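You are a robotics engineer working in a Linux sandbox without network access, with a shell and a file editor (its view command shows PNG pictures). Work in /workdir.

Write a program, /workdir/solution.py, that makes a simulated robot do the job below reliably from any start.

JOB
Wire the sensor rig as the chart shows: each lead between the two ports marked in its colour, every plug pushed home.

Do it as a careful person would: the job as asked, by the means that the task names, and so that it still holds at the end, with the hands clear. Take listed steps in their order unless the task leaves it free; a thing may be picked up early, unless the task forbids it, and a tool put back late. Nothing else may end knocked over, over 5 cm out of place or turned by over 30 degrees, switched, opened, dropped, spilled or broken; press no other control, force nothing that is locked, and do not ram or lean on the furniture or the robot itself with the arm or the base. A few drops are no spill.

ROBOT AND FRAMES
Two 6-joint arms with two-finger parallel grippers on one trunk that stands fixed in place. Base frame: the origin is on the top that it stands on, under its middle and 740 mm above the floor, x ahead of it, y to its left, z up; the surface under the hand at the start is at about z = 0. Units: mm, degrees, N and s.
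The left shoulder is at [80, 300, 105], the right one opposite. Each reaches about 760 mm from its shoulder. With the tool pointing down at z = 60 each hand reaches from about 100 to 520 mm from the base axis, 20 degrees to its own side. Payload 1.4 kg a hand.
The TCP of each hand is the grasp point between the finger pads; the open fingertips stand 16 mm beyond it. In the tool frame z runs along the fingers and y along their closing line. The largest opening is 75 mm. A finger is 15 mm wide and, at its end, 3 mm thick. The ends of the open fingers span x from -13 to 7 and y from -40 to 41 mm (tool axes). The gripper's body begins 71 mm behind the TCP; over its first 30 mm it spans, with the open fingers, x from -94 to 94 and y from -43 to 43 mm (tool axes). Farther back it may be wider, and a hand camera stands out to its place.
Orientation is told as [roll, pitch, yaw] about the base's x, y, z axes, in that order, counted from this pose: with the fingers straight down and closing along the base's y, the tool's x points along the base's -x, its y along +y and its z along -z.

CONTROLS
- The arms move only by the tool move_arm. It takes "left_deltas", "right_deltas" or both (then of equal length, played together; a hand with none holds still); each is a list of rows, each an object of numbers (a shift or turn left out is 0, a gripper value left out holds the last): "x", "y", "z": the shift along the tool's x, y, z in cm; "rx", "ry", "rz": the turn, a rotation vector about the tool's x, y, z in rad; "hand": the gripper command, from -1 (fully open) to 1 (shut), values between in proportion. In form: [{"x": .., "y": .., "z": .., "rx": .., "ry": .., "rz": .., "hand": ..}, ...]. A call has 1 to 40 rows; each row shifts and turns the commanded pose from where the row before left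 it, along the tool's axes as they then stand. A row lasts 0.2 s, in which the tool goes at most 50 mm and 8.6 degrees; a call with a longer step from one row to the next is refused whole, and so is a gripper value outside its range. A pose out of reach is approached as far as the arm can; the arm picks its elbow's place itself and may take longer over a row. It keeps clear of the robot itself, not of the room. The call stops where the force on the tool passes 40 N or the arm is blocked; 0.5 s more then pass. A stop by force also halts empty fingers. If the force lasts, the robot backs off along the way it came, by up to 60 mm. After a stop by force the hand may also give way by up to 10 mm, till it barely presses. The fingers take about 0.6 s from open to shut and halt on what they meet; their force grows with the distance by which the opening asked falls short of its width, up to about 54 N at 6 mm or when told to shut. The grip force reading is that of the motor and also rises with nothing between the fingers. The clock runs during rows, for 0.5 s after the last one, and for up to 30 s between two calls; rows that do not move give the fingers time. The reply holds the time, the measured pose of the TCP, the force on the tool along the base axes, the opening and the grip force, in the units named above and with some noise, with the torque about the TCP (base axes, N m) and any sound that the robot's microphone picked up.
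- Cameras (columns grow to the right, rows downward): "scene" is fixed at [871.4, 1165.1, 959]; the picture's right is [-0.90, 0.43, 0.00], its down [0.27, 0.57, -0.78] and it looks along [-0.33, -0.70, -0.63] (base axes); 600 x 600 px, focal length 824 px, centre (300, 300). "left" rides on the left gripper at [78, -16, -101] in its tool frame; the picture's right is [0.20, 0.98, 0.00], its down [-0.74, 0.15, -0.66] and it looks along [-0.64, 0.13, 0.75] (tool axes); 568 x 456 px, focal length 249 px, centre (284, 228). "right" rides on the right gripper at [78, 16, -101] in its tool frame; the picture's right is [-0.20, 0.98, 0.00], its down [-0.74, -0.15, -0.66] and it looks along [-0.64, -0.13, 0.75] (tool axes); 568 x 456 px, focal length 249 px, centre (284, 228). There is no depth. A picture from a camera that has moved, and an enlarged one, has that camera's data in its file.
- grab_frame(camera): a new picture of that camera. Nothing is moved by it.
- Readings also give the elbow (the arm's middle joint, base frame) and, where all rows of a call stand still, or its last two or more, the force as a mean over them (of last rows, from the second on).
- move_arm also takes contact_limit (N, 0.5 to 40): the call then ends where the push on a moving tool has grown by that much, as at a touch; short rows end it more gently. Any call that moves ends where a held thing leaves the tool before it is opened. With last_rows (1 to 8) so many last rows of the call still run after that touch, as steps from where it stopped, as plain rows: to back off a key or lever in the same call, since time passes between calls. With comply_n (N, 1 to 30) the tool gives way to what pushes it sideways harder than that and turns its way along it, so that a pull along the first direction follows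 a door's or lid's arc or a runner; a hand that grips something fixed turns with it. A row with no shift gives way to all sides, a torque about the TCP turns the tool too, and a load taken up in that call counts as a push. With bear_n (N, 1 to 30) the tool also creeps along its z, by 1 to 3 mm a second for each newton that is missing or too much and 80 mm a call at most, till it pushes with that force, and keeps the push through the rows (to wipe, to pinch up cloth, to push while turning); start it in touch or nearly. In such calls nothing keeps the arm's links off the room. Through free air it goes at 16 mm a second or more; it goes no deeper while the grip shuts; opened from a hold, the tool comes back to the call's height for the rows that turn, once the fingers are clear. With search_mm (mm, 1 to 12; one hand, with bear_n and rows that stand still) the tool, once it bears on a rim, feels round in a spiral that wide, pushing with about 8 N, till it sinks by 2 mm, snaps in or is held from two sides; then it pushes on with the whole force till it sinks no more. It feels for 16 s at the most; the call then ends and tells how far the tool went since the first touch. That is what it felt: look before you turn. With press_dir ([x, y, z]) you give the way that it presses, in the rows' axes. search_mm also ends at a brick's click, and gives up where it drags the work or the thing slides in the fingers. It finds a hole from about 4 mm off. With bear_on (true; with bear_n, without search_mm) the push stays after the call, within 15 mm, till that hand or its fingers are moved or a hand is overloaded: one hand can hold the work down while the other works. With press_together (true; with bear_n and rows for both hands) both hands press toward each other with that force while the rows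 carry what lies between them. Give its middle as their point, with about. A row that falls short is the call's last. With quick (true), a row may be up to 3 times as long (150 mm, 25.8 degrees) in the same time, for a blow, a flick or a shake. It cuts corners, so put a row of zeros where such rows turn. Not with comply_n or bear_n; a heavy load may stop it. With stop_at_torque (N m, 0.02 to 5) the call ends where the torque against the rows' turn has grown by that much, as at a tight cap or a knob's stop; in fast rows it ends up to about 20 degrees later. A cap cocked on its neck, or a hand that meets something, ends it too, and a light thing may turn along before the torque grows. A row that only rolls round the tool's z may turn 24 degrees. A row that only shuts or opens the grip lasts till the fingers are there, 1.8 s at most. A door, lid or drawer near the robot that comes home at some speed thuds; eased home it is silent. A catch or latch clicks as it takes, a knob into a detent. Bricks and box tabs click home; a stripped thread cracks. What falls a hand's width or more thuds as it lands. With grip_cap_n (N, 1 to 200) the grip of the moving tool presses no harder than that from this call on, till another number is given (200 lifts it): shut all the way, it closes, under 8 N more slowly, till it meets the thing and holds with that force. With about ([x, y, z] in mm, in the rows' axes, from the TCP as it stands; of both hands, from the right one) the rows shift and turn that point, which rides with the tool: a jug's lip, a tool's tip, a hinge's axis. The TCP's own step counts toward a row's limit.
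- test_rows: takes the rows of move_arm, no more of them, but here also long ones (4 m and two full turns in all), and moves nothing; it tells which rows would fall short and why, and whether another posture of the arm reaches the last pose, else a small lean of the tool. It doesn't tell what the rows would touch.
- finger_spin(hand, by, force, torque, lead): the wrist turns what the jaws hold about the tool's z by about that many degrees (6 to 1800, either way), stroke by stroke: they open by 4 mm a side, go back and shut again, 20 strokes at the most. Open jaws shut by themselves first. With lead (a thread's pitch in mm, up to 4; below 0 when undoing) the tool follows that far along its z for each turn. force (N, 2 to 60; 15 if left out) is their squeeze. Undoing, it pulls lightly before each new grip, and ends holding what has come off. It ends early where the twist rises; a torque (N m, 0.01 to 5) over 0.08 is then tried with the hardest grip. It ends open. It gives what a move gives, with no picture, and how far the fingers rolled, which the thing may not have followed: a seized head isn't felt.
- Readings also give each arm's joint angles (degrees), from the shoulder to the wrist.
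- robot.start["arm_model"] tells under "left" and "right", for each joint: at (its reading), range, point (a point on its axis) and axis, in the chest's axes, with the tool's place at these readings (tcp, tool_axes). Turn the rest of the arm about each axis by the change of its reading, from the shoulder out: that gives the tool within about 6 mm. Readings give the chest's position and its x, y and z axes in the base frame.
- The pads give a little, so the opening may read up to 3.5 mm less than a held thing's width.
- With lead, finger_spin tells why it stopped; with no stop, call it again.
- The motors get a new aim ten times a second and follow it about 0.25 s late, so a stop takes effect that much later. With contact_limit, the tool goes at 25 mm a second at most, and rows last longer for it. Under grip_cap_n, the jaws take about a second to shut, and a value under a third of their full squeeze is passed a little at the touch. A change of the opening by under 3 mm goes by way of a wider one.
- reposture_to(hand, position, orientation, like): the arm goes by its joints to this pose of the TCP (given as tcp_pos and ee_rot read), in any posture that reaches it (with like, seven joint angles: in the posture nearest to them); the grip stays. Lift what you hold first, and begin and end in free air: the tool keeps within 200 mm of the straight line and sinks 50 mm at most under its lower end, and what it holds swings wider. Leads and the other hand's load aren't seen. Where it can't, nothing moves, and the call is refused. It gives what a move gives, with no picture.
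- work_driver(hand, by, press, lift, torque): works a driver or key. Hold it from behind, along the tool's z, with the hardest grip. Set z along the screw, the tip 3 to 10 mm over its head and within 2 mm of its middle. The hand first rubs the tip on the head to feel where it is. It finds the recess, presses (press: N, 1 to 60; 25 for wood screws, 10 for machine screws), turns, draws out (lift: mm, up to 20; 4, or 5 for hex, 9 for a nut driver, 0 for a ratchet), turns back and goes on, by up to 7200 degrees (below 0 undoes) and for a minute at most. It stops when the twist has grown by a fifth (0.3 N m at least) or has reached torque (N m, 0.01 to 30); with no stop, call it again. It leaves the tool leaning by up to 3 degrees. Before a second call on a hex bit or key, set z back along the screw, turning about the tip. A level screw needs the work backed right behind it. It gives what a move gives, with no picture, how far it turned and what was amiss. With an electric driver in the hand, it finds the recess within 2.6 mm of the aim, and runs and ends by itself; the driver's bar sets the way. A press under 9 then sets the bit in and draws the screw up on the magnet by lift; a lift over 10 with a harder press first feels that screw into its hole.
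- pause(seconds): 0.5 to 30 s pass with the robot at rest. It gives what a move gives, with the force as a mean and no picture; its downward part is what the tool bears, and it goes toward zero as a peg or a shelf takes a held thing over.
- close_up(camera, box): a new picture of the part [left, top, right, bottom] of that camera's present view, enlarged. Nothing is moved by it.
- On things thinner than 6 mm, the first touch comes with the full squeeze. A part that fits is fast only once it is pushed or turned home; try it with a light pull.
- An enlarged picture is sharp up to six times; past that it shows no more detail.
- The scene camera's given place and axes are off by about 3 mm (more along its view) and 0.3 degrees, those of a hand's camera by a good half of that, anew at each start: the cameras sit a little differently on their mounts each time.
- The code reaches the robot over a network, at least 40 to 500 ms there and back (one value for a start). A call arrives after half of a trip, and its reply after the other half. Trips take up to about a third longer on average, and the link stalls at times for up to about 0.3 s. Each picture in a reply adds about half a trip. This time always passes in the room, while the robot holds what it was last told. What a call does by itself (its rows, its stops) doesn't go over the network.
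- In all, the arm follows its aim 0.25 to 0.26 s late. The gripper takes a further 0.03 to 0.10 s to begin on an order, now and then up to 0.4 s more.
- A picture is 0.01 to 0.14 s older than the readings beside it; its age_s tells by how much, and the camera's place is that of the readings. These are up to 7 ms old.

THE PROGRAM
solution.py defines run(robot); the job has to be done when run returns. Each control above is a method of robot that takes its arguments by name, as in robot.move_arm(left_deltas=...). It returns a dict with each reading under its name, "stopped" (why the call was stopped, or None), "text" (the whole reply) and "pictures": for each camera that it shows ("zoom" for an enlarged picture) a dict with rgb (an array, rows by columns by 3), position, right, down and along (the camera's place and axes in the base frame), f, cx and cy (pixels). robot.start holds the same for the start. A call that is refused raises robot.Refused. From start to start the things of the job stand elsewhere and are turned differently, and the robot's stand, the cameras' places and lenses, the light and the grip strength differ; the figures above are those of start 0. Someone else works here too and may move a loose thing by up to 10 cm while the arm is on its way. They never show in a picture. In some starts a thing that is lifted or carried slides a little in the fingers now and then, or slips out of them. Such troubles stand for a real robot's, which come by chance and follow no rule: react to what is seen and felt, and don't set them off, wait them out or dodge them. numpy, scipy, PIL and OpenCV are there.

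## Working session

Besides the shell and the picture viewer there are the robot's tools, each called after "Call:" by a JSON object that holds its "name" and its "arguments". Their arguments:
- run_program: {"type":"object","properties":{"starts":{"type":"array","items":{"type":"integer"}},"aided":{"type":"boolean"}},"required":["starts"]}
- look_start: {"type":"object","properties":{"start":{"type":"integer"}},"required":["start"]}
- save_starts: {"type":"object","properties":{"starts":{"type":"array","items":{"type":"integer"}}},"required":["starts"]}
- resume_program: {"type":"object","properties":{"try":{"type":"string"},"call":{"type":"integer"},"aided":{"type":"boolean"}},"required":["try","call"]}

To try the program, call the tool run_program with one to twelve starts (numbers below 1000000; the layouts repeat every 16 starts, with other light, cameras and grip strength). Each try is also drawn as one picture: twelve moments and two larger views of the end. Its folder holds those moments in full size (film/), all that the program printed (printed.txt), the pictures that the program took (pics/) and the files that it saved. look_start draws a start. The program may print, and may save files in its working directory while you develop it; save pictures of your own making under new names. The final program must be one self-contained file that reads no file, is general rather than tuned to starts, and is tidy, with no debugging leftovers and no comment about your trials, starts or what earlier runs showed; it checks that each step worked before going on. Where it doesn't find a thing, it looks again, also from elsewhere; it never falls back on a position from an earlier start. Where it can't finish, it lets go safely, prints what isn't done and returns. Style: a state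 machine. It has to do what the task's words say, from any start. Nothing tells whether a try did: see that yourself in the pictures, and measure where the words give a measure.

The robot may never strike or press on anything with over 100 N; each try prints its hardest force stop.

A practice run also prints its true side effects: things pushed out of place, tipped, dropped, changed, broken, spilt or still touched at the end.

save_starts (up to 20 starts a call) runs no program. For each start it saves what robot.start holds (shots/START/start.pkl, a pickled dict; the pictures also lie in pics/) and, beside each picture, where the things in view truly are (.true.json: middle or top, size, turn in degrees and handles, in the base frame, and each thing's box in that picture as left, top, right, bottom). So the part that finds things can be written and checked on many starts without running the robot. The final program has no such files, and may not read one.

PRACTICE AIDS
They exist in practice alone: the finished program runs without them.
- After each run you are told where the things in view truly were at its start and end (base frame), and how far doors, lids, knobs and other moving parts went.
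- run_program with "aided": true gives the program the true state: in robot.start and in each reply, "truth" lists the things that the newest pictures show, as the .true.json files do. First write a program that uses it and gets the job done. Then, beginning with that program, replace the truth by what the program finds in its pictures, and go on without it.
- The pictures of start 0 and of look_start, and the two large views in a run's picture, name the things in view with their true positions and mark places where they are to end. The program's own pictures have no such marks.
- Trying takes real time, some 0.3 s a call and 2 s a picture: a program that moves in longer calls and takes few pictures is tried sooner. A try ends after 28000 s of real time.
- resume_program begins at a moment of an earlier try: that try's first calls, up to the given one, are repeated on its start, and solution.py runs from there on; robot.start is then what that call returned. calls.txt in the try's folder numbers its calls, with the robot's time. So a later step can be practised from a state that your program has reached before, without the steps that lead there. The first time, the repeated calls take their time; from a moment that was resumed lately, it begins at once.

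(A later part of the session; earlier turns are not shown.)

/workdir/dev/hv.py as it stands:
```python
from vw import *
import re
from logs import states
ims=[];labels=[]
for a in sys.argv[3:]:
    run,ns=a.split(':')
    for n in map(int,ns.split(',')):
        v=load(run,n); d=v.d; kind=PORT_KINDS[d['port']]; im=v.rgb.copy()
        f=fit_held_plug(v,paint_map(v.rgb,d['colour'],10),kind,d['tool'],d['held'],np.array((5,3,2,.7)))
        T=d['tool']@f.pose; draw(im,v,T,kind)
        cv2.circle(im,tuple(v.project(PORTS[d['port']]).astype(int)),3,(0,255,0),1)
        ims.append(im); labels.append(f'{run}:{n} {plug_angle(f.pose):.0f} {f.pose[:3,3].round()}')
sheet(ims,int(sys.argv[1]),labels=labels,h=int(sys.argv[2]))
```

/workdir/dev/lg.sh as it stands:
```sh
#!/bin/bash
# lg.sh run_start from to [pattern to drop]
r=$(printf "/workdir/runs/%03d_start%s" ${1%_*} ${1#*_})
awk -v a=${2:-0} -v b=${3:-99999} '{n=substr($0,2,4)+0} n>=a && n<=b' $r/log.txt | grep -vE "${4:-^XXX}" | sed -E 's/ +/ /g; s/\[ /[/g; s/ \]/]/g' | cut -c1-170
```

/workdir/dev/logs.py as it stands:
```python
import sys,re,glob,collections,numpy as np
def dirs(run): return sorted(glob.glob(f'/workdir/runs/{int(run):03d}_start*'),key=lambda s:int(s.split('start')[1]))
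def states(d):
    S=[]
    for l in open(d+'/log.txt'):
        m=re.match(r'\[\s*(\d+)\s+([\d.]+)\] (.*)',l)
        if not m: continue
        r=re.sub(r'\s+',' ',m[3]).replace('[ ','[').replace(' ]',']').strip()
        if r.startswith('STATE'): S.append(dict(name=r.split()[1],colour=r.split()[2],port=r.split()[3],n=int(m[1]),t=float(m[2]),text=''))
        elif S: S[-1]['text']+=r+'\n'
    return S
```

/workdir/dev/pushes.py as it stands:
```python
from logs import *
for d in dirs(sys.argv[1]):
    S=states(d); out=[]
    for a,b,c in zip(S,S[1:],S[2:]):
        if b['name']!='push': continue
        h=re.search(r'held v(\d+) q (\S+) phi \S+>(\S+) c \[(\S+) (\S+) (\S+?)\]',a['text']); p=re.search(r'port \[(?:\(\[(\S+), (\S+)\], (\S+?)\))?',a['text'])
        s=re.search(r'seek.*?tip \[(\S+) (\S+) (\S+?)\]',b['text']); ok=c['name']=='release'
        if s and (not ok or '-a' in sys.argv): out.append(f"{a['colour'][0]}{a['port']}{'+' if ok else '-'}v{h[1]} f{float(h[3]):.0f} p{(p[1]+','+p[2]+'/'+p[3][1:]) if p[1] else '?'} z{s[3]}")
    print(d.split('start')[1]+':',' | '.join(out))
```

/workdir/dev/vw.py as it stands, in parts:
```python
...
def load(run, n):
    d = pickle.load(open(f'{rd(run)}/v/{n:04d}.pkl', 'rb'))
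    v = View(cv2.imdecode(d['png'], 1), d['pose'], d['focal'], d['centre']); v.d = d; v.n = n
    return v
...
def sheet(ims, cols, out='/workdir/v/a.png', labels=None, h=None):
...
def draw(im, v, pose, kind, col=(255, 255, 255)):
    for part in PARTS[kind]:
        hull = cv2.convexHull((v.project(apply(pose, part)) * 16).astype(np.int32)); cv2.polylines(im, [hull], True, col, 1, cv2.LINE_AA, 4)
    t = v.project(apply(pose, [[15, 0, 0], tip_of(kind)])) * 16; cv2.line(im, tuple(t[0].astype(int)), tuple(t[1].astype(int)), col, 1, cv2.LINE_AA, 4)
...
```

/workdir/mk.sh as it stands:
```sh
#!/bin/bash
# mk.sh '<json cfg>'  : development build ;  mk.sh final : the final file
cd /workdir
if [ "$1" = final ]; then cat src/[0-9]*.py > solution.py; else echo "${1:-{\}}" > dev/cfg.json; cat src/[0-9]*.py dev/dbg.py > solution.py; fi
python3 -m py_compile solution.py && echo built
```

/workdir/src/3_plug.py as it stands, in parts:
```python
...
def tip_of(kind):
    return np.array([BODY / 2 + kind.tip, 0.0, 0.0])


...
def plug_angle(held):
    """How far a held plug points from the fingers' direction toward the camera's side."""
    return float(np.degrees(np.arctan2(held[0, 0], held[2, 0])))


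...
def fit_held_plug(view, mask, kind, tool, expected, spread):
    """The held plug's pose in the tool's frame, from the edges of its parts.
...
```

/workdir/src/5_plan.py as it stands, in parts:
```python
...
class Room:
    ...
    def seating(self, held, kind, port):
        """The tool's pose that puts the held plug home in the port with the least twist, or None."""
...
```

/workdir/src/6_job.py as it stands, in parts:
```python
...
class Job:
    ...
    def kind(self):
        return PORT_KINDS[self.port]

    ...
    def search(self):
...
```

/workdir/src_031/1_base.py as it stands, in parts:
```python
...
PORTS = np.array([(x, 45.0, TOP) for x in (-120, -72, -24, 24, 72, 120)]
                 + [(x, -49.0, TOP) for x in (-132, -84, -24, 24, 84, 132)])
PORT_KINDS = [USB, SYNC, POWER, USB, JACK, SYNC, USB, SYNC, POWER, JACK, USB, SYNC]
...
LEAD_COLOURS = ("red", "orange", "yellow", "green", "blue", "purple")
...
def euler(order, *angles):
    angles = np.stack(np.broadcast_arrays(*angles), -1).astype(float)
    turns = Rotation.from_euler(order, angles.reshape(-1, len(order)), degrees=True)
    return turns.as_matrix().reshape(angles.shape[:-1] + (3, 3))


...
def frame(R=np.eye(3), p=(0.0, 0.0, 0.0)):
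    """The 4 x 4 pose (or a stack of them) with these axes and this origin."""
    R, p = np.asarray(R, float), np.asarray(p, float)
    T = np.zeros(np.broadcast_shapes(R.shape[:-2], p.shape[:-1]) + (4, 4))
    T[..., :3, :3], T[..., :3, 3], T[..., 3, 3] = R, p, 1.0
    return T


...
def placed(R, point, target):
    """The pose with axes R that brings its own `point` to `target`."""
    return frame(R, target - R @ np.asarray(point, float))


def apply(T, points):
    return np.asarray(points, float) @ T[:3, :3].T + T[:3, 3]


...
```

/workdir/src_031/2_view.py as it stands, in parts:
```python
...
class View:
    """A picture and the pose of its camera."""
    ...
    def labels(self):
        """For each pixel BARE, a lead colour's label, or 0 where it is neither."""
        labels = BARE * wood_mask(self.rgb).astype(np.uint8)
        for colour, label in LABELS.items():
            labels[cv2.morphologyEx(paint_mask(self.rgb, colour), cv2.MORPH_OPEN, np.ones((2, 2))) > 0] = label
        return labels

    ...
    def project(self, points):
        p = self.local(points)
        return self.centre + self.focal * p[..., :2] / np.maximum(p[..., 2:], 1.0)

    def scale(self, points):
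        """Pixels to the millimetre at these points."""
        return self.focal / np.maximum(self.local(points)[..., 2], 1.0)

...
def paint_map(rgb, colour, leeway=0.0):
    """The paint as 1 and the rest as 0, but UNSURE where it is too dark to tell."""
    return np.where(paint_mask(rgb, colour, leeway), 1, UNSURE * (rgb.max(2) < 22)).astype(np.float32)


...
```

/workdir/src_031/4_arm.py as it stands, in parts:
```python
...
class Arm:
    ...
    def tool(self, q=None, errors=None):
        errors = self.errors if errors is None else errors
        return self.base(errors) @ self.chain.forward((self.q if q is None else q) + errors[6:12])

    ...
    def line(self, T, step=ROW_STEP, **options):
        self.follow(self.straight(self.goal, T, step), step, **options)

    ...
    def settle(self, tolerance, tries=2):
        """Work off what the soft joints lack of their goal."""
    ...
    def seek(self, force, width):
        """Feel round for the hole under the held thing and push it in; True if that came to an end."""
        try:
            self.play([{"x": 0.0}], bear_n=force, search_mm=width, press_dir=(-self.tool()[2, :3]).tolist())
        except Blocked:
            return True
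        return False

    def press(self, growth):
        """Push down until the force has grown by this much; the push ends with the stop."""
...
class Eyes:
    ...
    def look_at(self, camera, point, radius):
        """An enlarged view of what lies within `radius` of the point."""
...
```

View /workdir/v/a.png

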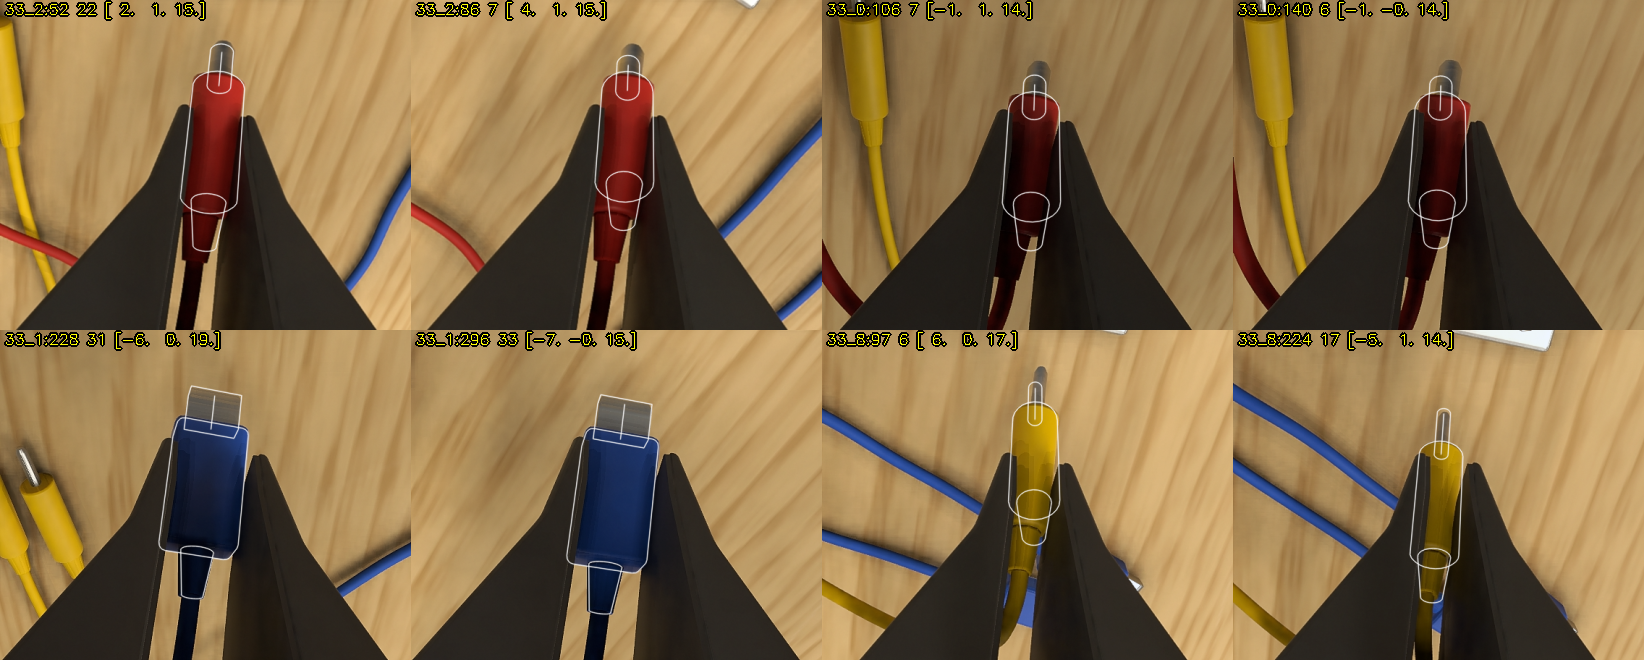

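```bash
cd /workdir/dev; ./lg.sh 33_2 156 172 'learn|spots' | cut -c1-150; ./lg.sh 33_4 53 91 'learn|spots|STATE' | cut -c1-150; python3 hv.py 4 330 33_2:158,170,185 33_4:55,67,78 33_8:42,138
```

```text
[156 293.3] held v156 q 1.00 phi 10>10.0 c [0.8 1.4 16.2] tip [5.1 1.4 40.9] o 10.30 (0.8s) T dz -1.5 dxy [7. 12.] tilt 17.6/59
[156 293.3] STATE line_up red 8
[157 298.7] move [-22.7 -47. 97.3] az 22 el -10 roll 0 err [-0.5 0.7 -0.3] 0.4deg o 10.30 tip [-24.3 -48.3 55.9]
[158 298.7] held v158 q 1.00 phi 10>9.5 c [0.7 1.8 16.2] tip [4.8 1.8 40.9] o 10.30 (0.6s) T dz -2.8 dxy [5. 10.] tilt 0.2/42
[158 298.7] port [([1.7, 0.3], 0.81)]
[158 298.7] STATE touch red 8
[159 301.3] move [-21.6 -46.6 87.5] az 22 el -10 roll 0 err [-0.5 -0.4 0.4] 0.1deg o 10.30 tip [-23.2 -49.4 46.8]
[160 303.0] move [-21.7 -46.7 74.8] az 22 el -10 roll 0 err [-0.3 -0.7 0.4] 0.2deg o 10.30 tip [-23.1 -49.7 34.1]
[160 303.0] STATE push red 8
[161 321.0] seek (24.0, 5.0) False tip [1.7 2.5 -9.4]
[162 323.0] STOPPED row 6: the force on the tool changed by as much as was asked
[162 323.0] press (12.0,) None tip [0.3 0.1 -6.7]
[164 327.5] STOPPED row 2: the force on the tool changed by as much as was asked
[164 327.5] press (28.0,) None tip [-4.7 -1.4 -14.1]
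[165 345.0] seek (24.0, 5.0) False tip [-5.9 1.2 -16.7]
[166 347.3] STOPPED row 7: the force on the tool changed by as much as was asked
[166 347.3] press (12.0,) None tip [-8.1 -1.8 -19.9]
[167 350.7] STOPPED row 12: the force on the tool changed by as much as was asked
[167 350.7] press (28.0,) None tip [-7.9 -1.7 -21.5]
[168 352.0] move [-27.5 -52.3 79.6] az 22 el -12 roll -7 err [0.3 1.2 -7.1] 0.2deg o 10.30 tip [-31.5 -49.7 31.6]
[168 352.0] STATE line_up red 8
[169 353.6] move [-22.9 -46.7 97.2] az 22 el -10 roll 0 err [-0.9 1.2 -5.2] 0.4deg o 10.30 tip [-25.2 -47.8 51.]
[170 353.6] held v170 q 1.00 phi 10>8.5 c [-3.6 0.9 13.7] tip [0.1 0.9 38.4] o 10.30 (0.8s) T dz -2.6 dxy [1. 9.] tilt 1.3/78
[170 353.6] port [([1.4, 0.3], 0.8)]
[170 353.6] STATE touch red 8
[171 357.9] move [-18.2 -46. 82.5] az 22 el -9 roll 0 err [-1.8 1.1 -5.3] 0.8deg o 10.30 tip [-25.3 -47.9 39.3]
[172 359.0] move [-18.2 -46. 82.5] az 22 el -9 roll 0 err [-0.7 0.4 -2.9] 0.7deg o 10.30 tip [-24. -48.9 41.6]
[53 102.5] held v53 q 1.00 phi 10>7.9 c [0.6 1.5 13.1] tip [4. 1.5 37.8] o 10.50 (0.7s) T dz -3.6 dxy [6. -5.] tilt 13.1/42
[54 107.4] move [-22.8 46.5 94.] az -0 el -8 roll 0 err [0.7 -0.3 -0.8] 0.2deg o 10.50 tip [-23.2 44.6 55.1]
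[55 107.4] held v55 q 1.00 phi 8>15.2 c [-1. 1.4 13.6] tip [5.5 1.4 37.7] o 10.50 (0.7s) T dz -4.3 dxy [2. -3.] tilt 7.5/29
[55 107.4] port [([0.4, 0.4], 0.54)]
[56 110.0] move [-19.5 46.4 84.8] az -0 el -15 roll 0 err [0.3 -0.4 -1.8] 0.3deg o 10.50 tip [-23.6 44.4 45.2]
[57 111.0] move [-19.5 46.4 84.8] az -0 el -15 roll 0 err [-0.4 -0.8 -2.5] 0.4deg o 10.50 tip [-24.2 44. 44.5]
[58 112.1] move [-19.5 46.4 84.8] az -0 el -15 roll 0 err [-0. -0.5 -0.9] 0.3deg o 10.50 tip [-23.9 44.3 46.1]
[59 113.7] move [-19.5 46.4 72.7] az -0 el -15 roll 0 err [-0. 0.9 3.] 0.2deg o 10.50 tip [-24. 45.9 37.9]
[60 114.7] move [-20.7 46.2 79.] az -0 el -15 roll 0 err [0.1 0.8 1.3] 0.2deg o 10.50 tip [-23.8 45.8 43.8]
[61 115.8] move [-20.7 46.2 79.] az -0 el -15 roll 0 err [0.6 1.1 1.4] 0.2deg o 10.50 tip [-23.4 46.1 43.9]
[62 116.8] move [-20.7 46.2 79.] az -0 el -15 roll 0 err [0.1 -0.2 -0.4] 0.3deg o 10.50 tip [-23.8 44.7 42.1]
[63 134.8] seek (24.0, 5.0) False tip [2. 3. -6.1]
[64 137.1] STOPPED row 7: the force on the tool changed by as much as was asked
[64 137.1] press (12.0,) None tip [0.8 -0.6 -3.2]
[65 138.3] move [-18.3 45.3 93.1] az -0 el -18 roll -0 err [-0.9 1.6 -5.8] 0.2deg o 10.50 tip [-24.1 46.1 51.]
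[66 139.6] move [-20.7 46.2 92.5] az -0 el -15 roll 0 err [0.2 3.9 -3.7] 0.8deg o 10.50 tip [-23.5 49.2 52.3]
[67 139.6] held v67 q 1.00 phi 15>15.0 c [-0.1 1.3 12.] tip [6.4 1.3 36.2] o 10.50 (0.7s) T dz -2.9 dxy [2. -3.] tilt 0.6/22
[67 139.6] port []
[68 143.7] move [-20.8 46.2 81.5] az -0 el -15 roll 0 err [0.1 2.7 -3.9] 0.6deg o 10.50 tip [-23.8 48.1 41.1]
[69 144.8] move [-20.8 46.2 81.5] az -0 el -15 roll 0 err [0.2 0.7 -3.1] 0.4deg o 10.50 tip [-23.7 45.8 41.9]
[70 145.8] move [-20.8 46.2 81.5] az -0 el -15 roll 0 err [0.5 -0.1 -2.8] 0.5deg o 10.50 tip [-23.2 44.9 42.2]
[71 147.3] move [-20.8 46.2 73.4] az -0 el -15 roll 0 err [-0.3 0.8 0.3] 0.6deg o 10.50 tip [-24.2 46. 37.1]
[72 148.3] move [-22.8 45.9 76.9] az -0 el -15 roll 0 err [0.8 0.4 -1.1] 0.5deg o 10.50 tip [-23.1 45.6 41.4]
[73 149.4] move [-22.8 45.9 76.9] az -0 el -15 roll 0 err [0.3 0.7 -0.3] 0.5deg o 10.50 tip [-23.6 45.8 42.2]
[74 167.4] seek (24.0, 5.0) False tip [0.7 3.2 -4.2]
[75 168.6] STOPPED row 2: the force on the tool changed by as much as was asked
[75 168.6] press (1.0,) None tip [-1. 2.5 -1.6]
[76 169.8] move [-21.9 46.6 92.7] az 1 el -18 roll -3 err [0.9 -0.3 -4.3] 0.6deg o 10.50 tip [-24. 46.9 54.1]
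[77 171.0] move [-22.8 45.9 90.4] az -0 el -15 roll 0 err [1.1 0.3 -2.4] 0.3deg o 10.50 tip [-22.8 45.3 53.6]
[78 171.0] held v78 q 1.00 phi 15>22.9 c [-0.4 1. 10.5] tip [9.4 1. 33.5] o 10.50 (0.9s) T dz -2.3 dxy [2. -3.] tilt 8.2/23
[78 171.0] port []
[79 175.1] move [-19.6 45.9 79.5] az -0 el -23 roll 0 err [1.6 1.7 -4.] 1.1deg o 10.50 tip [-21.8 46.4 40.9]
[80 176.2] move [-19.6 45.9 79.5] az -0 el -23 roll 0 err [1.5 -0. -2.5] 1.3deg o 10.50 tip [-21.8 44.6 42.4]
[81 177.2] move [-19.6 45.9 79.5] az -0 el -23 roll 0 err [1.3 0.1 -1.2] 1.2deg o 10.50 tip [-22.1 44.8 43.7]
[82 178.8] move [-19.6 45.9 69.7] az -0 el -23 roll 0 err [0.7 0.8 2.4] 1.0deg o 10.50 tip [-22.8 45.6 37.5]
[83 179.9] move [-21.6 45.7 75.3] az -0 el -23 roll 0 err [0.8 -0.5 -0.5] 1.1deg o 10.50 tip [-22.7 44.2 41.9]
[84 180.9] move [-21.6 45.7 75.3] az -0 el -23 roll 0 err [0.5 -0.2 0.1] 1.1deg o 10.50 tip [-23. 44.6 42.5]
[85 199.2] seek (24.0, 5.0) False tip [-3. 1.6 -6.4]
[86 201.5] STOPPED row 7: the force on the tool changed by as much as was asked
[86 201.5] press (12.0,) None tip [-2.7 1.5 -5.9]
[88 205.7] STOPPED row 1: the force on the tool changed by as much as was asked
[88 205.7] press (28.0,) None tip [-3. 1.8 -6.6]
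[89 223.1] seek (24.0, 5.0) False tip [-0.7 3.5 -8.2]
[90 225.4] heard snap
[90 225.4] STOPPED row 7: the force on the tool changed by as much as was asked
[90 225.4] press (12.0,) None tip [-2.4 2.1 -9.3]
[91 226.6] grip 24.50 None -> 24.20
```

View /workdir/v/a.png

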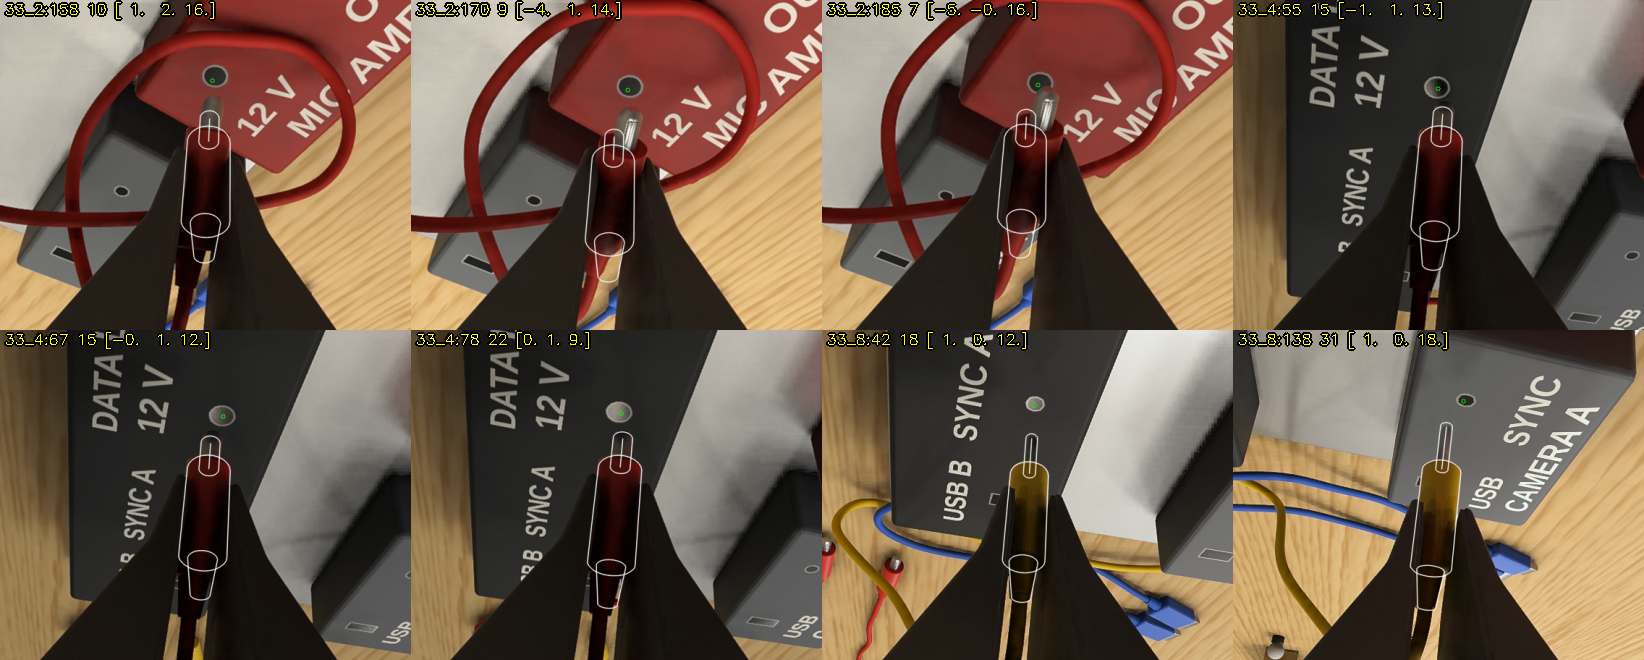

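```bash
cd /workdir/dev; ls; cat vw.py; python3 - <<'EOF'
from vw import *
v=load('33_2',158); t=v.d['truth']; t=t['things'] if isinstance(t,dict) else t
print([x for x in t if 'red' in x['name']])
EOF
```

```text
T0.png
an.py
cfg.json
dbg.py
e.py
e1.py
e2.py
e3.py
e4.py
e5.py
e6.py
e7.py
ed.py
gen_cal.py
hd.py
hv.py
kin.py
lg.sh
lib.py
lib2.py
logs.py
pf.py
probe.py
pushes.py
rig0.pkl
rigs.pkl
sm.sh
snap.py
stats.py
t1.py
t_a.py
t_base.py
t_cal.py
t_cal2.py
t_chart.py
t_d.py
t_f.py
t_h.py
t_k.py
t_m.py
t_o.py
t_p.py
t_plug.py
t_q.py
t_q2.py
t_r.py
t_reach.py
t_rig.py
t_s.py
vw.py
x1.py
"""helpers: load the program's source and saved views"""
import glob, pickle, os, sys, cv2, numpy as np
np.set_printoptions(precision=2, suppress=True, linewidth=200)
exec(''.join(open(f).read() for f in sorted(glob.glob('/workdir/src/[0-9]*.py'))))
def rd(run):
    if os.path.isdir(run): return run
    a, b = run.split('_'); return f'/workdir/runs/{int(a):03d}_start{b}'
def load(run, n):
    d = pickle.load(open(f'{rd(run)}/v/{n:04d}.pkl', 'rb'))
    v = View(cv2.imdecode(d['png'], 1), d['pose'], d['focal'], d['centre']); v.d = d; v.n = n
    return v
def numbers(run): return sorted(int(os.path.basename(f)[:4]) for f in glob.glob(rd(run) + '/v/*.pkl'))
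def sheet(ims, cols, out='/workdir/v/a.png', labels=None, h=None):
    if h: ims = [cv2.resize(i, None, fx=h / i.shape[0], fy=h / i.shape[0], interpolation=cv2.INTER_AREA) for i in ims]
    H = max(i.shape[0] for i in ims); W = max(i.shape[1] for i in ims); rows = (len(ims) + cols - 1) // cols
    M = np.zeros((rows * H, cols * W, 3), np.uint8)
    for k, i in enumerate(ims):
        i = np.ascontiguousarray(i if i.ndim == 3 else cv2.cvtColor(i, cv2.COLOR_GRAY2RGB))
        if labels: cv2.putText(i, str(labels[k]), (4, 14), 0, 0.5, (0, 0, 0), 3); cv2.putText(i, str(labels[k]), (4, 14), 0, 0.5, (255, 255, 0), 1)
        M[k // cols * H:k // cols * H + i.shape[0], k % cols * W:k % cols * W + i.shape[1]] = i
    cv2.imwrite(out, M[..., ::-1])
def draw(im, v, pose, kind, col=(255, 255, 255)):
    for part in PARTS[kind]:
        hull = cv2.convexHull((v.project(apply(pose, part)) * 16).astype(np.int32)); cv2.polylines(im, [hull], True, col, 1, cv2.LINE_AA, 4)
    t = v.project(apply(pose, [[15, 0, 0], tip_of(kind)])) * 16; cv2.line(im, tuple(t[0].astype(int)), tuple(t[1].astype(int)), col, 1, cv2.LINE_AA, 4)
if __name__ == '__main__':
    # vw.py cols height run:n,n,n run:n-m ...
    cols, h = int(sys.argv[1]), int(sys.argv[2]); ims, labels = [], []
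    for a in sys.argv[3:]:
        run, ns = a.split(':'); al = numbers(run)
        for part in ns.split(','):
            sel = [n for n in al if int(part.split('-')[0]) <= n <= int(part.split('-')[-1])]
            for n in sel:
                v = load(run, n); im = v.rgb.copy(); ims.append(im); labels.append(f'{run}:{n}')
    sheet(ims, cols, labels=labels, h=h)
[{'name': 'red lead', 'centre': [376.0, 242.0, 80.0], 'corners': [[318.0, 254.0, 53.0], [422.0, 180.0, 78.0], [420.0, 205.0, 102.0], [380.0, 280.0, 114.0]], 'top_z': 114.0}, {'name': 'red plug', 'centre': [359.0, 249.0, 84.0], 'size': [12.0, 12.0, 50.0], 'yaw': -57.0, 'tilt': 42, 'foot_top_z': [60.0, 108.0]}, {'name': 'red plug', 'centre': [422.0, 179.0, 56.0], 'size': [12.0, 12.0, 50.0], 'yaw': -41.0, 'tilt': 3, 'foot_top_z': [31.0, 81.0]}]
```

```bash
cd /workdir/dev; cat > hb.py <<'EOF'
"""benchmark of the held fit: hb.py build | hb.py [tag]"""
from vw import *
import re
from logs import *
def truth_of(d,T,kind):
    t=d['truth']; t=t['things'] if isinstance(t,dict) else t
    c=apply(T,[(kind.tip-10)/2,0,0]); ts=[x for x in t if x['name']==d['colour']+' plug' and 'centre' in x]
    if not ts: return None
    x=min(ts,key=lambda x:np.linalg.norm(apply(d['base'],x['centre'])-c))
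    return x if np.linalg.norm(apply(d['base'],x['centre'])-c)<28 else None
if sys.argv[1]=='build':
    L=[]
    for run in sys.argv[2:]:
        for dd in dirs(run):
            seen=[]
            for s in states(dd):
                if s['name'] not in('turn','line_up'): continue
                m=re.search(r'held v(\d+) q (\S+) phi \S+>(\S+)',s['text'])
                if not m: continue
                key=f"{run}_{dd.split('start')[1]}"; v=load(key,int(m[1])); d=v.d; kind=PORT_KINDS[d['port']]
                x=truth_of(d,d['tool']@d['held'],kind)
                if x is None or d['opening']<5: continue
                el=np.degrees(np.arcsin(d['tool'][2,0])); sig=(s['name'],d['colour'],d['port'],round((x['tilt']-el)/4))
                if sig in seen[-3:]: continue
                seen.append(sig); L.append(dict(key=key,n=int(m[1]),state=s['name'],colour=d['colour'],tilt=x['tilt'],z=x['centre'][2],el=el,logged=float(m[3])))
    pickle.dump(L,open('hb.pkl','wb')); print(len(L)); sys.exit()
L=pickle.load(open('hb.pkl','rb'))[::int(os.environ.get('SKIP',1))]
cv2.setNumThreads(1)
def one(e):
    v=load(e['key'],e['n']); d=v.d; kind=PORT_KINDS[d['port']]
    exp=frame(euler('YX',22-90,90*(abs(d['held'][1,1])<0.7)),(-2,0,14))
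    f=fit_held_plug(v,paint_map(v.rgb,d['colour'],10),kind,d['tool'],exp,np.array(SPREAD))
    T=d['tool']@f.pose
    return dict(e,pose=f.pose,q=f.quality,et=np.degrees(np.arccos(-T[2,0]))-e['tilt'],dz=apply(T,[(kind.tip-10)/2,0,0])[2]-e['z'])
SPREAD=eval(os.environ.get('SPREAD','(18,6,5,1)'))
if __name__=='__main__':
    from multiprocessing import Pool
    R=Pool(2).map(one,L); pickle.dump(R,open(f'hb_{sys.argv[1]}.pkl','wb'))
    for st in('turn','line_up'):
        for c in LEAD_COLOURS:
            r=[x for x in R if x['colour']==c and x['state']==st]
            if not r: continue
            et=np.array([x['et'] for x in r]); dz=np.array([x['dz'] for x in r])
            print(f"{st:8s}{c:7s} n {len(r):3d} tilt err med {np.median(et):5.1f} mad {np.median(abs(et-np.median(et))):4.1f} >10: {np.sum(abs(et)>10):2d} | dz med {np.median(dz):5.1f} mad {np.median(abs(dz-np.median(dz))):4.1f} >4: {np.sum(abs(dz)>4)}")
EOF
python3 hb.py build 31 33; time python3 hb.py a
```

```text
488
turn    red     n  92 tilt err med  -3.3 mad  2.4 >10:  1 | dz med   0.9 mad  1.0 >4: 4
turn    orange  n  19 tilt err med  -2.9 mad  2.2 >10:  1 | dz med   3.8 mad  2.1 >4: 9
turn    yellow  n  78 tilt err med  -2.1 mad  1.4 >10:  0 | dz med   2.3 mad  1.1 >4: 11
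turn    green   n  57 tilt err med  -1.3 mad  0.6 >10:  1 | dz med   2.1 mad  1.1 >4: 8
turn    blue    n  70 tilt err med   1.1 mad  0.8 >10:  1 | dz med  -1.3 mad  0.8 >4: 8
turn    purple  n  18 tilt err med   0.3 mad  1.3 >10:  0 | dz med  -0.7 mad  1.7 >4: 1
line_up red     n  41 tilt err med  -2.1 mad  1.6 >10:  3 | dz med   0.3 mad  0.6 >4: 1
line_up orange  n  10 tilt err med  -3.1 mad  1.1 >10:  2 | dz med   2.5 mad  2.1 >4: 3
line_up yellow  n  45 tilt err med  -1.8 mad  0.6 >10:  1 | dz med   0.7 mad  0.8 >4: 4
line_up green   n  29 tilt err med  -0.5 mad  0.3 >10:  0 | dz med   1.0 mad  0.5 >4: 0
line_up blue    n  23 tilt err med   0.6 mad  1.1 >10:  0 | dz med  -1.7 mad  0.7 >4: 6
line_up purple  n   6 tilt err med   1.2 mad  0.9 >10:  0 | dz med  -0.4 mad  1.5 >4: 1
real	3m44.059s
user	6m58.809s
sys	0m22.525s
```

```bash
cd /workdir/dev; ./lg.sh 33_8 40 72 'learn|spots|STATE' | cut -c1-150; python3 pushes.py 33 -a | cut -c1-900
```

```text
[40 75.5] held v40 q 1.00 phi 10>17.7 c [0.5 0.3 12.6] tip [9.3 0.3 40.3] o 9.80 (0.7s) T dz 3.7 dxy [10. -11.] tilt 26.8/28
[41 80.1] move [-68.6 45.3 97.2] az 0 el -18 roll -0 err [2.7 0.1 0.5] 0.4deg o 9.80 tip [-69.2 45. 56.5]
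[42 80.1] held v42 q 1.00 phi 18>17.9 c [0.6 0.1 12.3] tip [9.5 0.1 39.9] o 9.80 (0.7s) T dz 1.6 dxy [8. -8.] tilt 0.4/2
[42 80.1] port []
[43 82.3] move [-68.7 45.2 87.9] az 0 el -18 roll -0 err [1.8 0.6 0.3] 0.3deg o 9.80 tip [-70. 45.7 47.3]
[44 83.2] move [-68.7 45.2 87.9] az 0 el -18 roll -0 err [0.9 0.6 -0.3] 0.3deg o 9.80 tip [-70.9 45.7 46.7]
[45 84.1] move [-68.7 45.2 87.9] az 0 el -18 roll -0 err [0.1 -0.1 -0.3] 0.3deg o 9.80 tip [-71.7 45. 46.7]
[46 85.6] move [-68.7 45.2 75.2] az 0 el -18 roll -0 err [0. 0.2 6.6] 0.7deg o 9.80 tip [-71.9 45.7 40.9]
[47 86.7] move [-67.1 45.4 85.1] az 0 el -18 roll -0 err [0.2 -2.5 -1.5] 0.4deg o 9.80 tip [-71.6 42.6 41.]
[48 87.6] move [-67.1 45.4 85.1] az 0 el -18 roll -0 err [-0.2 0.6 0.8] 0.4deg o 9.80 tip [-72.1 45.7 43.3]
[49 88.5] move [-67.1 45.4 85.1] az 0 el -18 roll -0 err [-0.4 0.6 0.9] 0.4deg o 9.80 tip [-72.2 45.8 43.4]
[50 106.2] seek (24.0, 5.0) False tip [0.8 3.6 -1.9]
[51 107.2] STOPPED row 2: the force on the tool changed by as much as was asked
[51 107.2] press (1.0,) None tip [-1. 0.7 1.3]
[52 108.3] move [-66.6 46.2 107.7] az -1 el -20 roll 0 err [0. 1.5 -3.2] 0.0deg o 9.80 tip [-72.9 47.3 62.1]
[53 109.4] move [-67.1 45.4 98.6] az 0 el -18 roll -0 err [1.5 2.4 -1.5] 0.6deg o 9.80 tip [-70.3 47.8 54.5]
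[54 109.4] held v54 q 1.00 phi 18>18.9 c [-0.5 0.4 14.2] tip [8.8 0.4 41.6] o 9.80 (1.1s) T dz 0.6 dxy [5. -8.] tilt 1.3/2
[54 109.4] port [([-0.3, -0.5], 0.52)]
[55 113.4] move [-66.9 45.4 87.2] az 0 el -19 roll -0 err [3.2 0.8 -4.6] 0.7deg o 9.80 tip [-68.4 46.1 40.3]
[56 114.2] move [-66.9 45.4 87.2] az 0 el -19 roll -0 err [0.6 1. -0.8] 0.7deg o 9.80 tip [-70.9 46.3 44.1]
[57 115.2] move [-66.9 45.4 87.2] az 0 el -19 roll -0 err [-0.5 -0.1 -0.3] 0.6deg o 9.80 tip [-72.1 45. 44.7]
[58 116.7] move [-66.8 45.5 76.5] az 0 el -19 roll -0 err [-0.4 0.9 5.5] 0.6deg o 9.80 tip [-72. 46.2 39.8]
[59 117.8] move [-66.3 45.5 85.3] az 0 el -19 roll -0 err [-0.7 -0.3 0.6] 0.6deg o 9.80 tip [-72.2 44.9 43.]
[60 118.7] move [-66.3 45.5 85.3] az 0 el -19 roll -0 err [-0.9 -0. 0.6] 0.6deg o 9.80 tip [-72.4 45.2 43.]
[61 119.7] move [-66.3 45.5 85.3] az 0 el -19 roll -0 err [-0.4 0.6 0.4] 0.7deg o 9.80 tip [-71.9 45.9 42.9]
[62 137.3] seek (24.0, 5.0) False tip [1.3 3.3 -2.1]
[63 138.3] STOPPED row 2: the force on the tool changed by as much as was asked
[63 138.3] press (1.0,) None tip [-1.1 0.7 0.7]
[64 139.4] move [-65.6 46.1 107.2] az -0 el -21 roll -0 err [-0.4 0.9 -4.2] 0.3deg o 9.80 tip [-73.4 46.6 60.4]
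[65 140.5] move [-66.3 45.5 98.8] az 0 el -19 roll -0 err [1.5 2.2 -0.8] 0.8deg o 9.80 tip [-70. 47.7 55.1]
[66 140.5] held v66 q 1.00 phi 19>18.8 c [-0.6 0.4 14.2] tip [8.8 0.4 41.6] o 9.80 (0.6s) T dz 0.4 dxy [6. -8.] tilt 0.8/2
[66 140.5] port [([-0.0, -0.4], 0.51)]
[67 144.1] move [-66.9 45.4 87.2] az 0 el -19 roll -0 err [1. 2.9 -4.] 0.6deg o 9.80 tip [-70.5 47.9 40.9]
[68 145.0] move [-66.9 45.4 87.2] az 0 el -19 roll -0 err [0.8 0.8 -1.2] 0.6deg o 9.80 tip [-70.8 46.2 43.7]
[69 145.9] move [-66.9 45.4 87.2] az 0 el -19 roll -0 err [0.8 0.7 -1.3] 0.6deg o 9.80 tip [-70.8 46. 43.7]
[70 147.4] move [-66.9 45.4 77.6] az 0 el -19 roll -0 err [-0.2 0.2 4.4] 0.6deg o 9.80 tip [-71.7 45.5 39.7]
[71 151.6] heard snap
[71 151.6] STOPPED row 1: it sank and bears again, or is held from two sides
[71 151.6] seek (24.0, 5.0) True tip [1.8 -1. -14.1]
[72 152.7] grip 23.80 None -> 24.00Traceback (most recent call last):
  File "/workdir/dev/pushes.py", line 8, in <module>
    if s and (not ok or '-a' in sys.argv): out.append(f"{a['colour'][0]}{a['port']}{'+' if ok else '-'}v{h[1]} f{float(h[3]):.0f} p{(p[1]+','+p[2]+'/'+p[3][1:]) if p[1] else '?'} z{s[3]}")
                                                                                                         ~^^^
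TypeError: 'NoneType' object is not subscriptable
```

```bash
cd /workdir/dev; cat > x2.py <<'EOF'
def shot(tag):
    v = job.eyes.look_at('left', PORTS[job.port], 14); im = v.rgb.copy(); T = arm.tool() @ job.held
    cv2.circle(im, tuple(v.project(PORTS[job.port]).astype(int)), 2, (0, 255, 0), -1)
    cv2.circle(im, tuple(v.project(job.tip()).astype(int)), 2, (255, 0, 255), -1)
    im = np.clip(255 * (im / 255.) ** 0.6, 0, 255).astype(np.uint8)
    cv2.putText(im, f'{tag} {job.tip() - PORTS[job.port]}', (4, 24), 0, 0.8, (255, 255, 0), 2); shots.append(im)
shots = []
G = globals(); G['shots'] = shots
tip = tip_of(job.kind); axes = job.room.seating(job.held, job.kind, job.port)[:3, :3]
def to(off, **k): arm.line(placed(axes, apply(job.held, tip), PORTS[job.port] + off), 6.0, **k)
to(np.array([0, 0, 7.])); arm.settle(1.0); shot('over')
to(np.array([0, 0, 3.])); arm.settle(0.8); shot('low')
to(np.array([0, 0, -5.]), rest=1); shot('peck')
to(np.array([0, 0, -12.]), rest=1); shot('hard')
to(np.array([0, 0, 3.])); arm.settle(0.8); shot('low')
arm.seek(24., 5.); shot('seek')
arm.press(1.0); shot('press')
to(np.array([0, 0, 3.])); arm.settle(0.8); shot('low')
cv2.imwrite('/workdir/v/a.png', cv2.resize(np.vstack([np.hstack(shots[:4]), np.hstack(shots[4:8])]), None, fx=0.7, fy=0.7, interpolation=cv2.INTER_AREA)[..., ::-1])
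EOF
cd ..; ./mk.sh '{"resume":["runs/033_start8",42],"exp":"x2.py"}'
```

```text
built
```

Call:
{"name": "resume_program", "arguments": {"try": "033_start8", "call": 42, "aided": true}}

```text
start 8: the program ran to its end; ended at 116 s after 23 calls; force stops 0; side effects: yellow lead b is still touched; picture: runs/034_start8/film.png
truly, at the start (base frame, mm): blue lead middle [542.0, 431.0, 4.0]; blue plug middle [431.0, 391.0, 5.0], turned -60.0 degrees; blue plug middle [451.0, 357.0, 5.0], turned -59.0 degrees; yellow lead middle [566.0, 382.0, 4.0]; yellow plug middle [473.0, 310.0, 6.0], turned -43.0 degrees; yellow plug middle [498.0, 280.0, 6.0], turned -42.0 degrees; red lead middle [657.0, 275.0, 3.0]; red plug middle [549.0, 229.0, 6.0], turned -57.0 degrees; red plug middle [570.0, 195.0, 6.0], turned -57.0 degrees; green lead middle [-35.0, 55.0, 3.0]; green plug middle [28.0, 166.0, 7.0], turned -39.0 degrees; green plug middle [60.0, 141.0, 7.0], turned -39.0 degrees; purple lead middle [47.0, -132.0, 4.0]; purple plug middle [124.0, -34.0, 5.0], turned -45.0 degrees; purple plug middle [141.0, -76.0, 5.0], turned -42.0 degrees; orange lead middle [54.0, -193.0, 4.0]
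truly, at the end (base frame, mm): blue lead middle [472.0, 257.0, 6.0]; blue plug middle [434.0, 369.0, 5.0], turned -155.0 degrees; blue plug middle [416.0, 355.0, 5.0], turned -162.0 degrees; yellow lead middle [450.0, 209.0, 43.0]; yellow plug middle [357.0, 326.0, 6.0], turned -123.0 degrees; yellow plug middle [386.0, 141.0, 70.0], turned -36.0 degrees; red lead middle [657.0, 275.0, 3.0]; red plug middle [549.0, 229.0, 6.0], turned -57.0 degrees; red plug middle [570.0, 195.0, 6.0], turned -57.0 degrees; green lead middle [-35.0, 55.0, 3.0]; green plug middle [28.0, 166.0, 7.0], turned -39.0 degrees; green plug middle [60.0, 141.0, 7.0], turned -39.0 degrees; purple lead middle [47.0, -132.0, 4.0]; purple plug middle [124.0, -34.0, 5.0], turned -45.0 degrees; purple plug middle [141.0, -76.0, 5.0], turned -42.0 degrees; orange lead middle [54.0, -193.0, 4.0]
```

View /workdir/v/a.png

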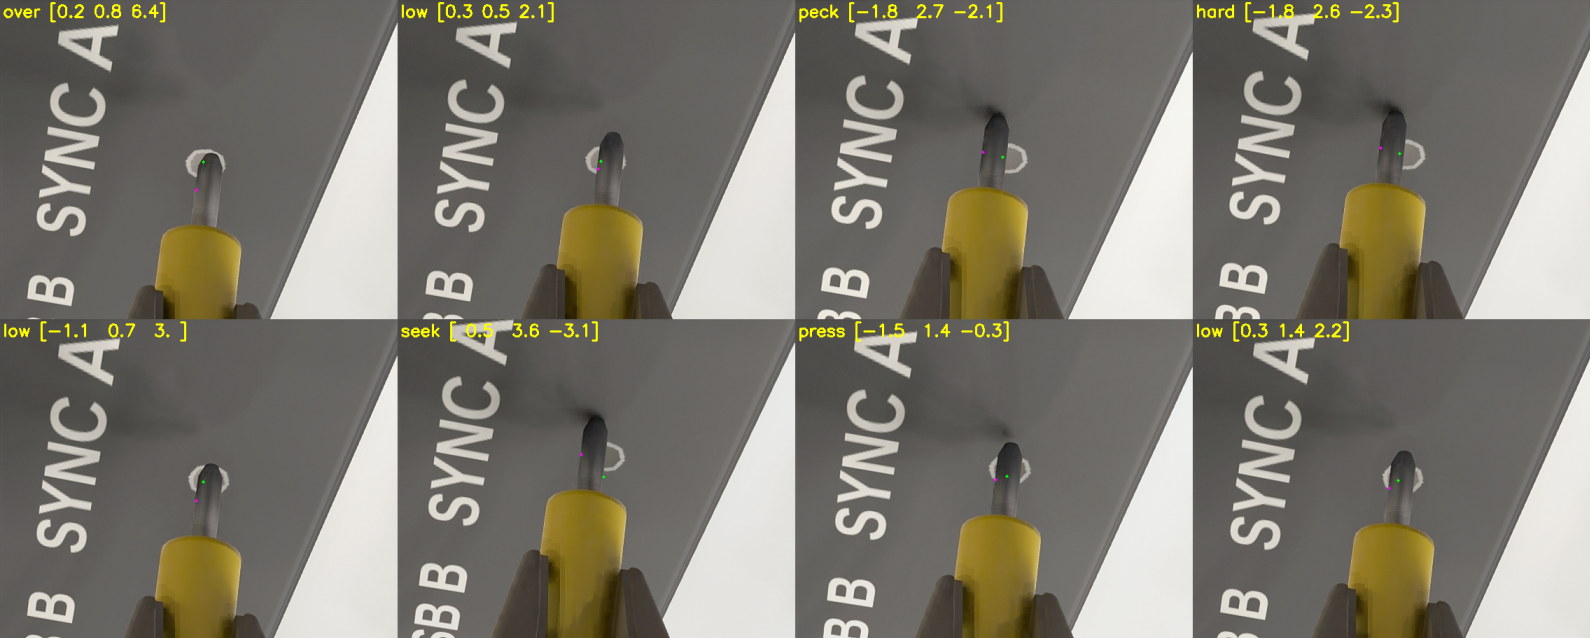

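```bash
cd /workdir/dev; cat > hz.py <<'EOF'
from vw import *
ims=[];labels=[]
for a in sys.argv[3:]:
    run,ns=a.split(':')
    for n in map(int,ns.split(',')):
        v=load(run,n); d=v.d; kind=PORT_KINDS[d['port']]
        exp=frame(euler('YX',22-90,90*(abs(d['held'][1,1])<0.7)),(-2,0,14))
        f=fit_held_plug(v,paint_map(v.rgb,d['colour'],10),kind,d['tool'],exp,np.array((18,6,5,1)))
        T=d['tool']@f.pose; c=v.project(apply(T,[(kind.tip-10)/2+2,0,0])); s=v.scale(T[:3,3]); k=700/(64*s)
        M=np.array([[k,0,120-k*c[0]],[0,k,350-k*c[1]]]); im=cv2.warpAffine(v.rgb,M,(240,700),flags=cv2.INTER_CUBIC)
        im=np.clip(255*(im/255.)**0.55,0,255).astype(np.uint8); w=View(im,v.pose,v.focal*k,v.centre*k+M[:,2]); im2=im.copy(); draw(im2,w,T,kind,(0,255,255))
        ims.append(np.hstack([im,im2])); labels.append(f'{run}:{n} {plug_angle(f.pose):.0f} {f.pose[:3,3].round()}')
sheet(ims,int(sys.argv[1]),labels=labels,h=int(sys.argv[2]))
EOF
python3 hz.py 4 700 33_8:40,42,54,138
```

```text
(no output)
```

View /workdir/v/a.png

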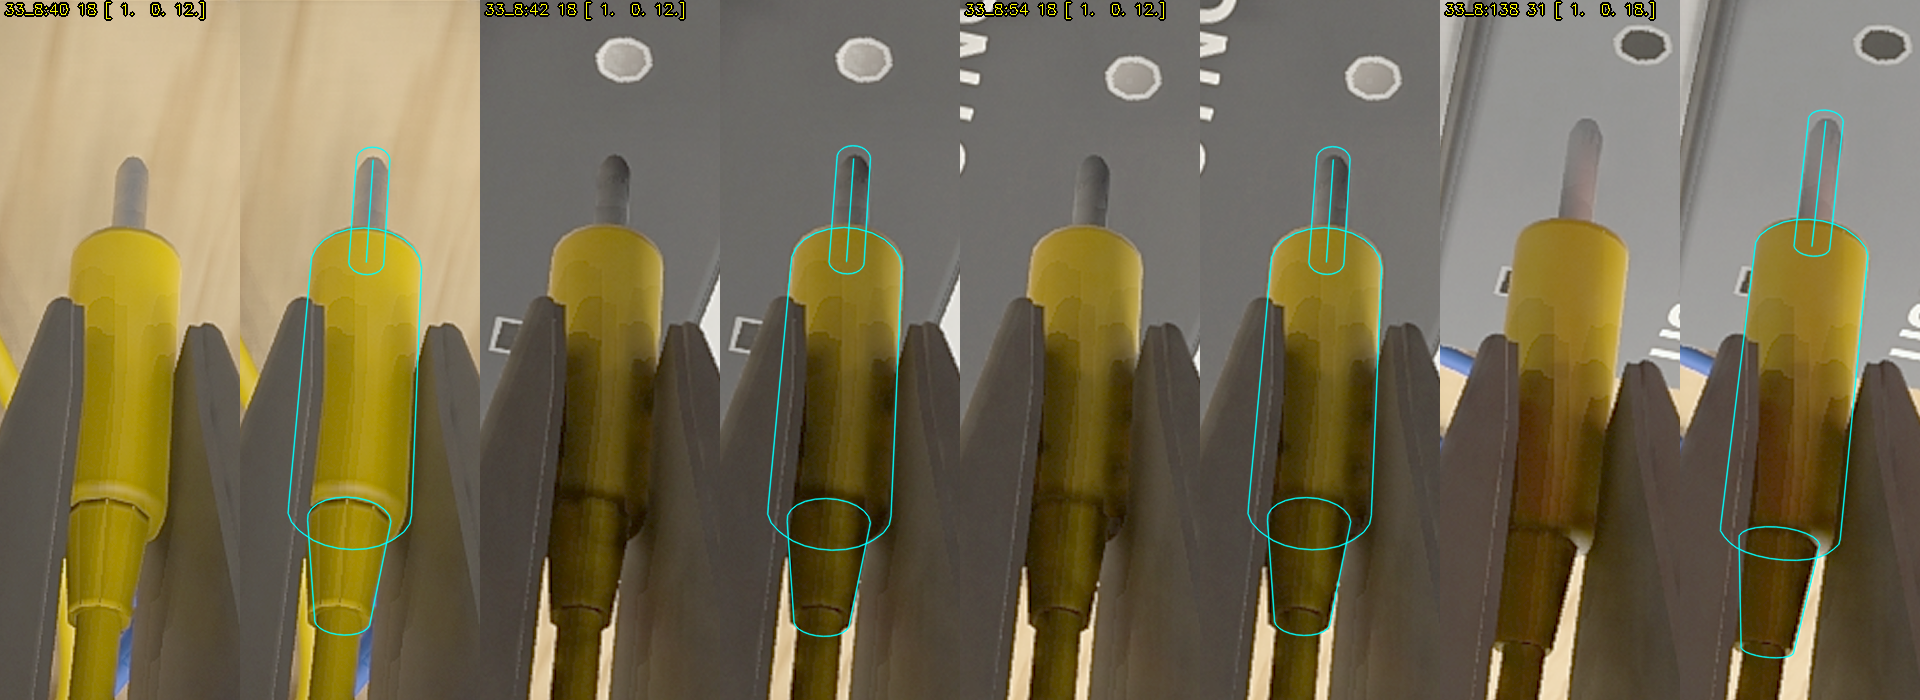

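```bash
cd /workdir/dev; sed -i 's/^tip = tip_of(job.kind); axes/job.see_held((18, 6, 5, 1), 16)\ntip = tip_of(job.kind); axes/' x2.py; cd ..; ./mk.sh '{"resume":["runs/033_start8",42],"exp":"x2.py"}'
```

```text
built
```

Call:
{"name": "resume_program", "arguments": {"try": "033_start8", "call": 42, "aided": true}}

```text
start 8: the program ran to its end; ended at 116 s after 23 calls; force stops 0; side effects: yellow lead b is still touched; picture: runs/035_start8/film.png
truly, at the start (base frame, mm): blue lead middle [542.0, 431.0, 4.0]; blue plug middle [431.0, 391.0, 5.0], turned -60.0 degrees; blue plug middle [451.0, 357.0, 5.0], turned -59.0 degrees; yellow lead middle [566.0, 382.0, 4.0]; yellow plug middle [473.0, 310.0, 6.0], turned -43.0 degrees; yellow plug middle [498.0, 280.0, 6.0], turned -42.0 degrees; red lead middle [657.0, 275.0, 3.0]; red plug middle [549.0, 229.0, 6.0], turned -57.0 degrees; red plug middle [570.0, 195.0, 6.0], turned -57.0 degrees; green lead middle [-35.0, 55.0, 3.0]; green plug middle [28.0, 166.0, 7.0], turned -39.0 degrees; green plug middle [60.0, 141.0, 7.0], turned -39.0 degrees; purple lead middle [47.0, -132.0, 4.0]; purple plug middle [124.0, -34.0, 5.0], turned -45.0 degrees; purple plug middle [141.0, -76.0, 5.0], turned -42.0 degrees; orange lead middle [54.0, -193.0, 4.0]
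truly, at the end (base frame, mm): blue lead middle [472.0, 257.0, 6.0]; blue plug middle [434.0, 369.0, 5.0], turned -155.0 degrees; blue plug middle [416.0, 355.0, 5.0], turned -162.0 degrees; yellow lead middle [447.0, 207.0, 43.0]; yellow plug middle [356.0, 325.0, 6.0], turned -122.0 degrees; yellow plug middle [388.0, 142.0, 69.0], turned -35.0 degrees; red lead middle [657.0, 275.0, 3.0]; red plug middle [549.0, 229.0, 6.0], turned -57.0 degrees; red plug middle [570.0, 195.0, 6.0], turned -57.0 degrees; green lead middle [-35.0, 55.0, 3.0]; green plug middle [28.0, 166.0, 7.0], turned -39.0 degrees; green plug middle [60.0, 141.0, 7.0], turned -39.0 degrees; purple lead middle [47.0, -132.0, 4.0]; purple plug middle [124.0, -34.0, 5.0], turned -45.0 degrees; purple plug middle [141.0, -76.0, 5.0], turned -42.0 degrees; orange lead middle [54.0, -193.0, 4.0]
```

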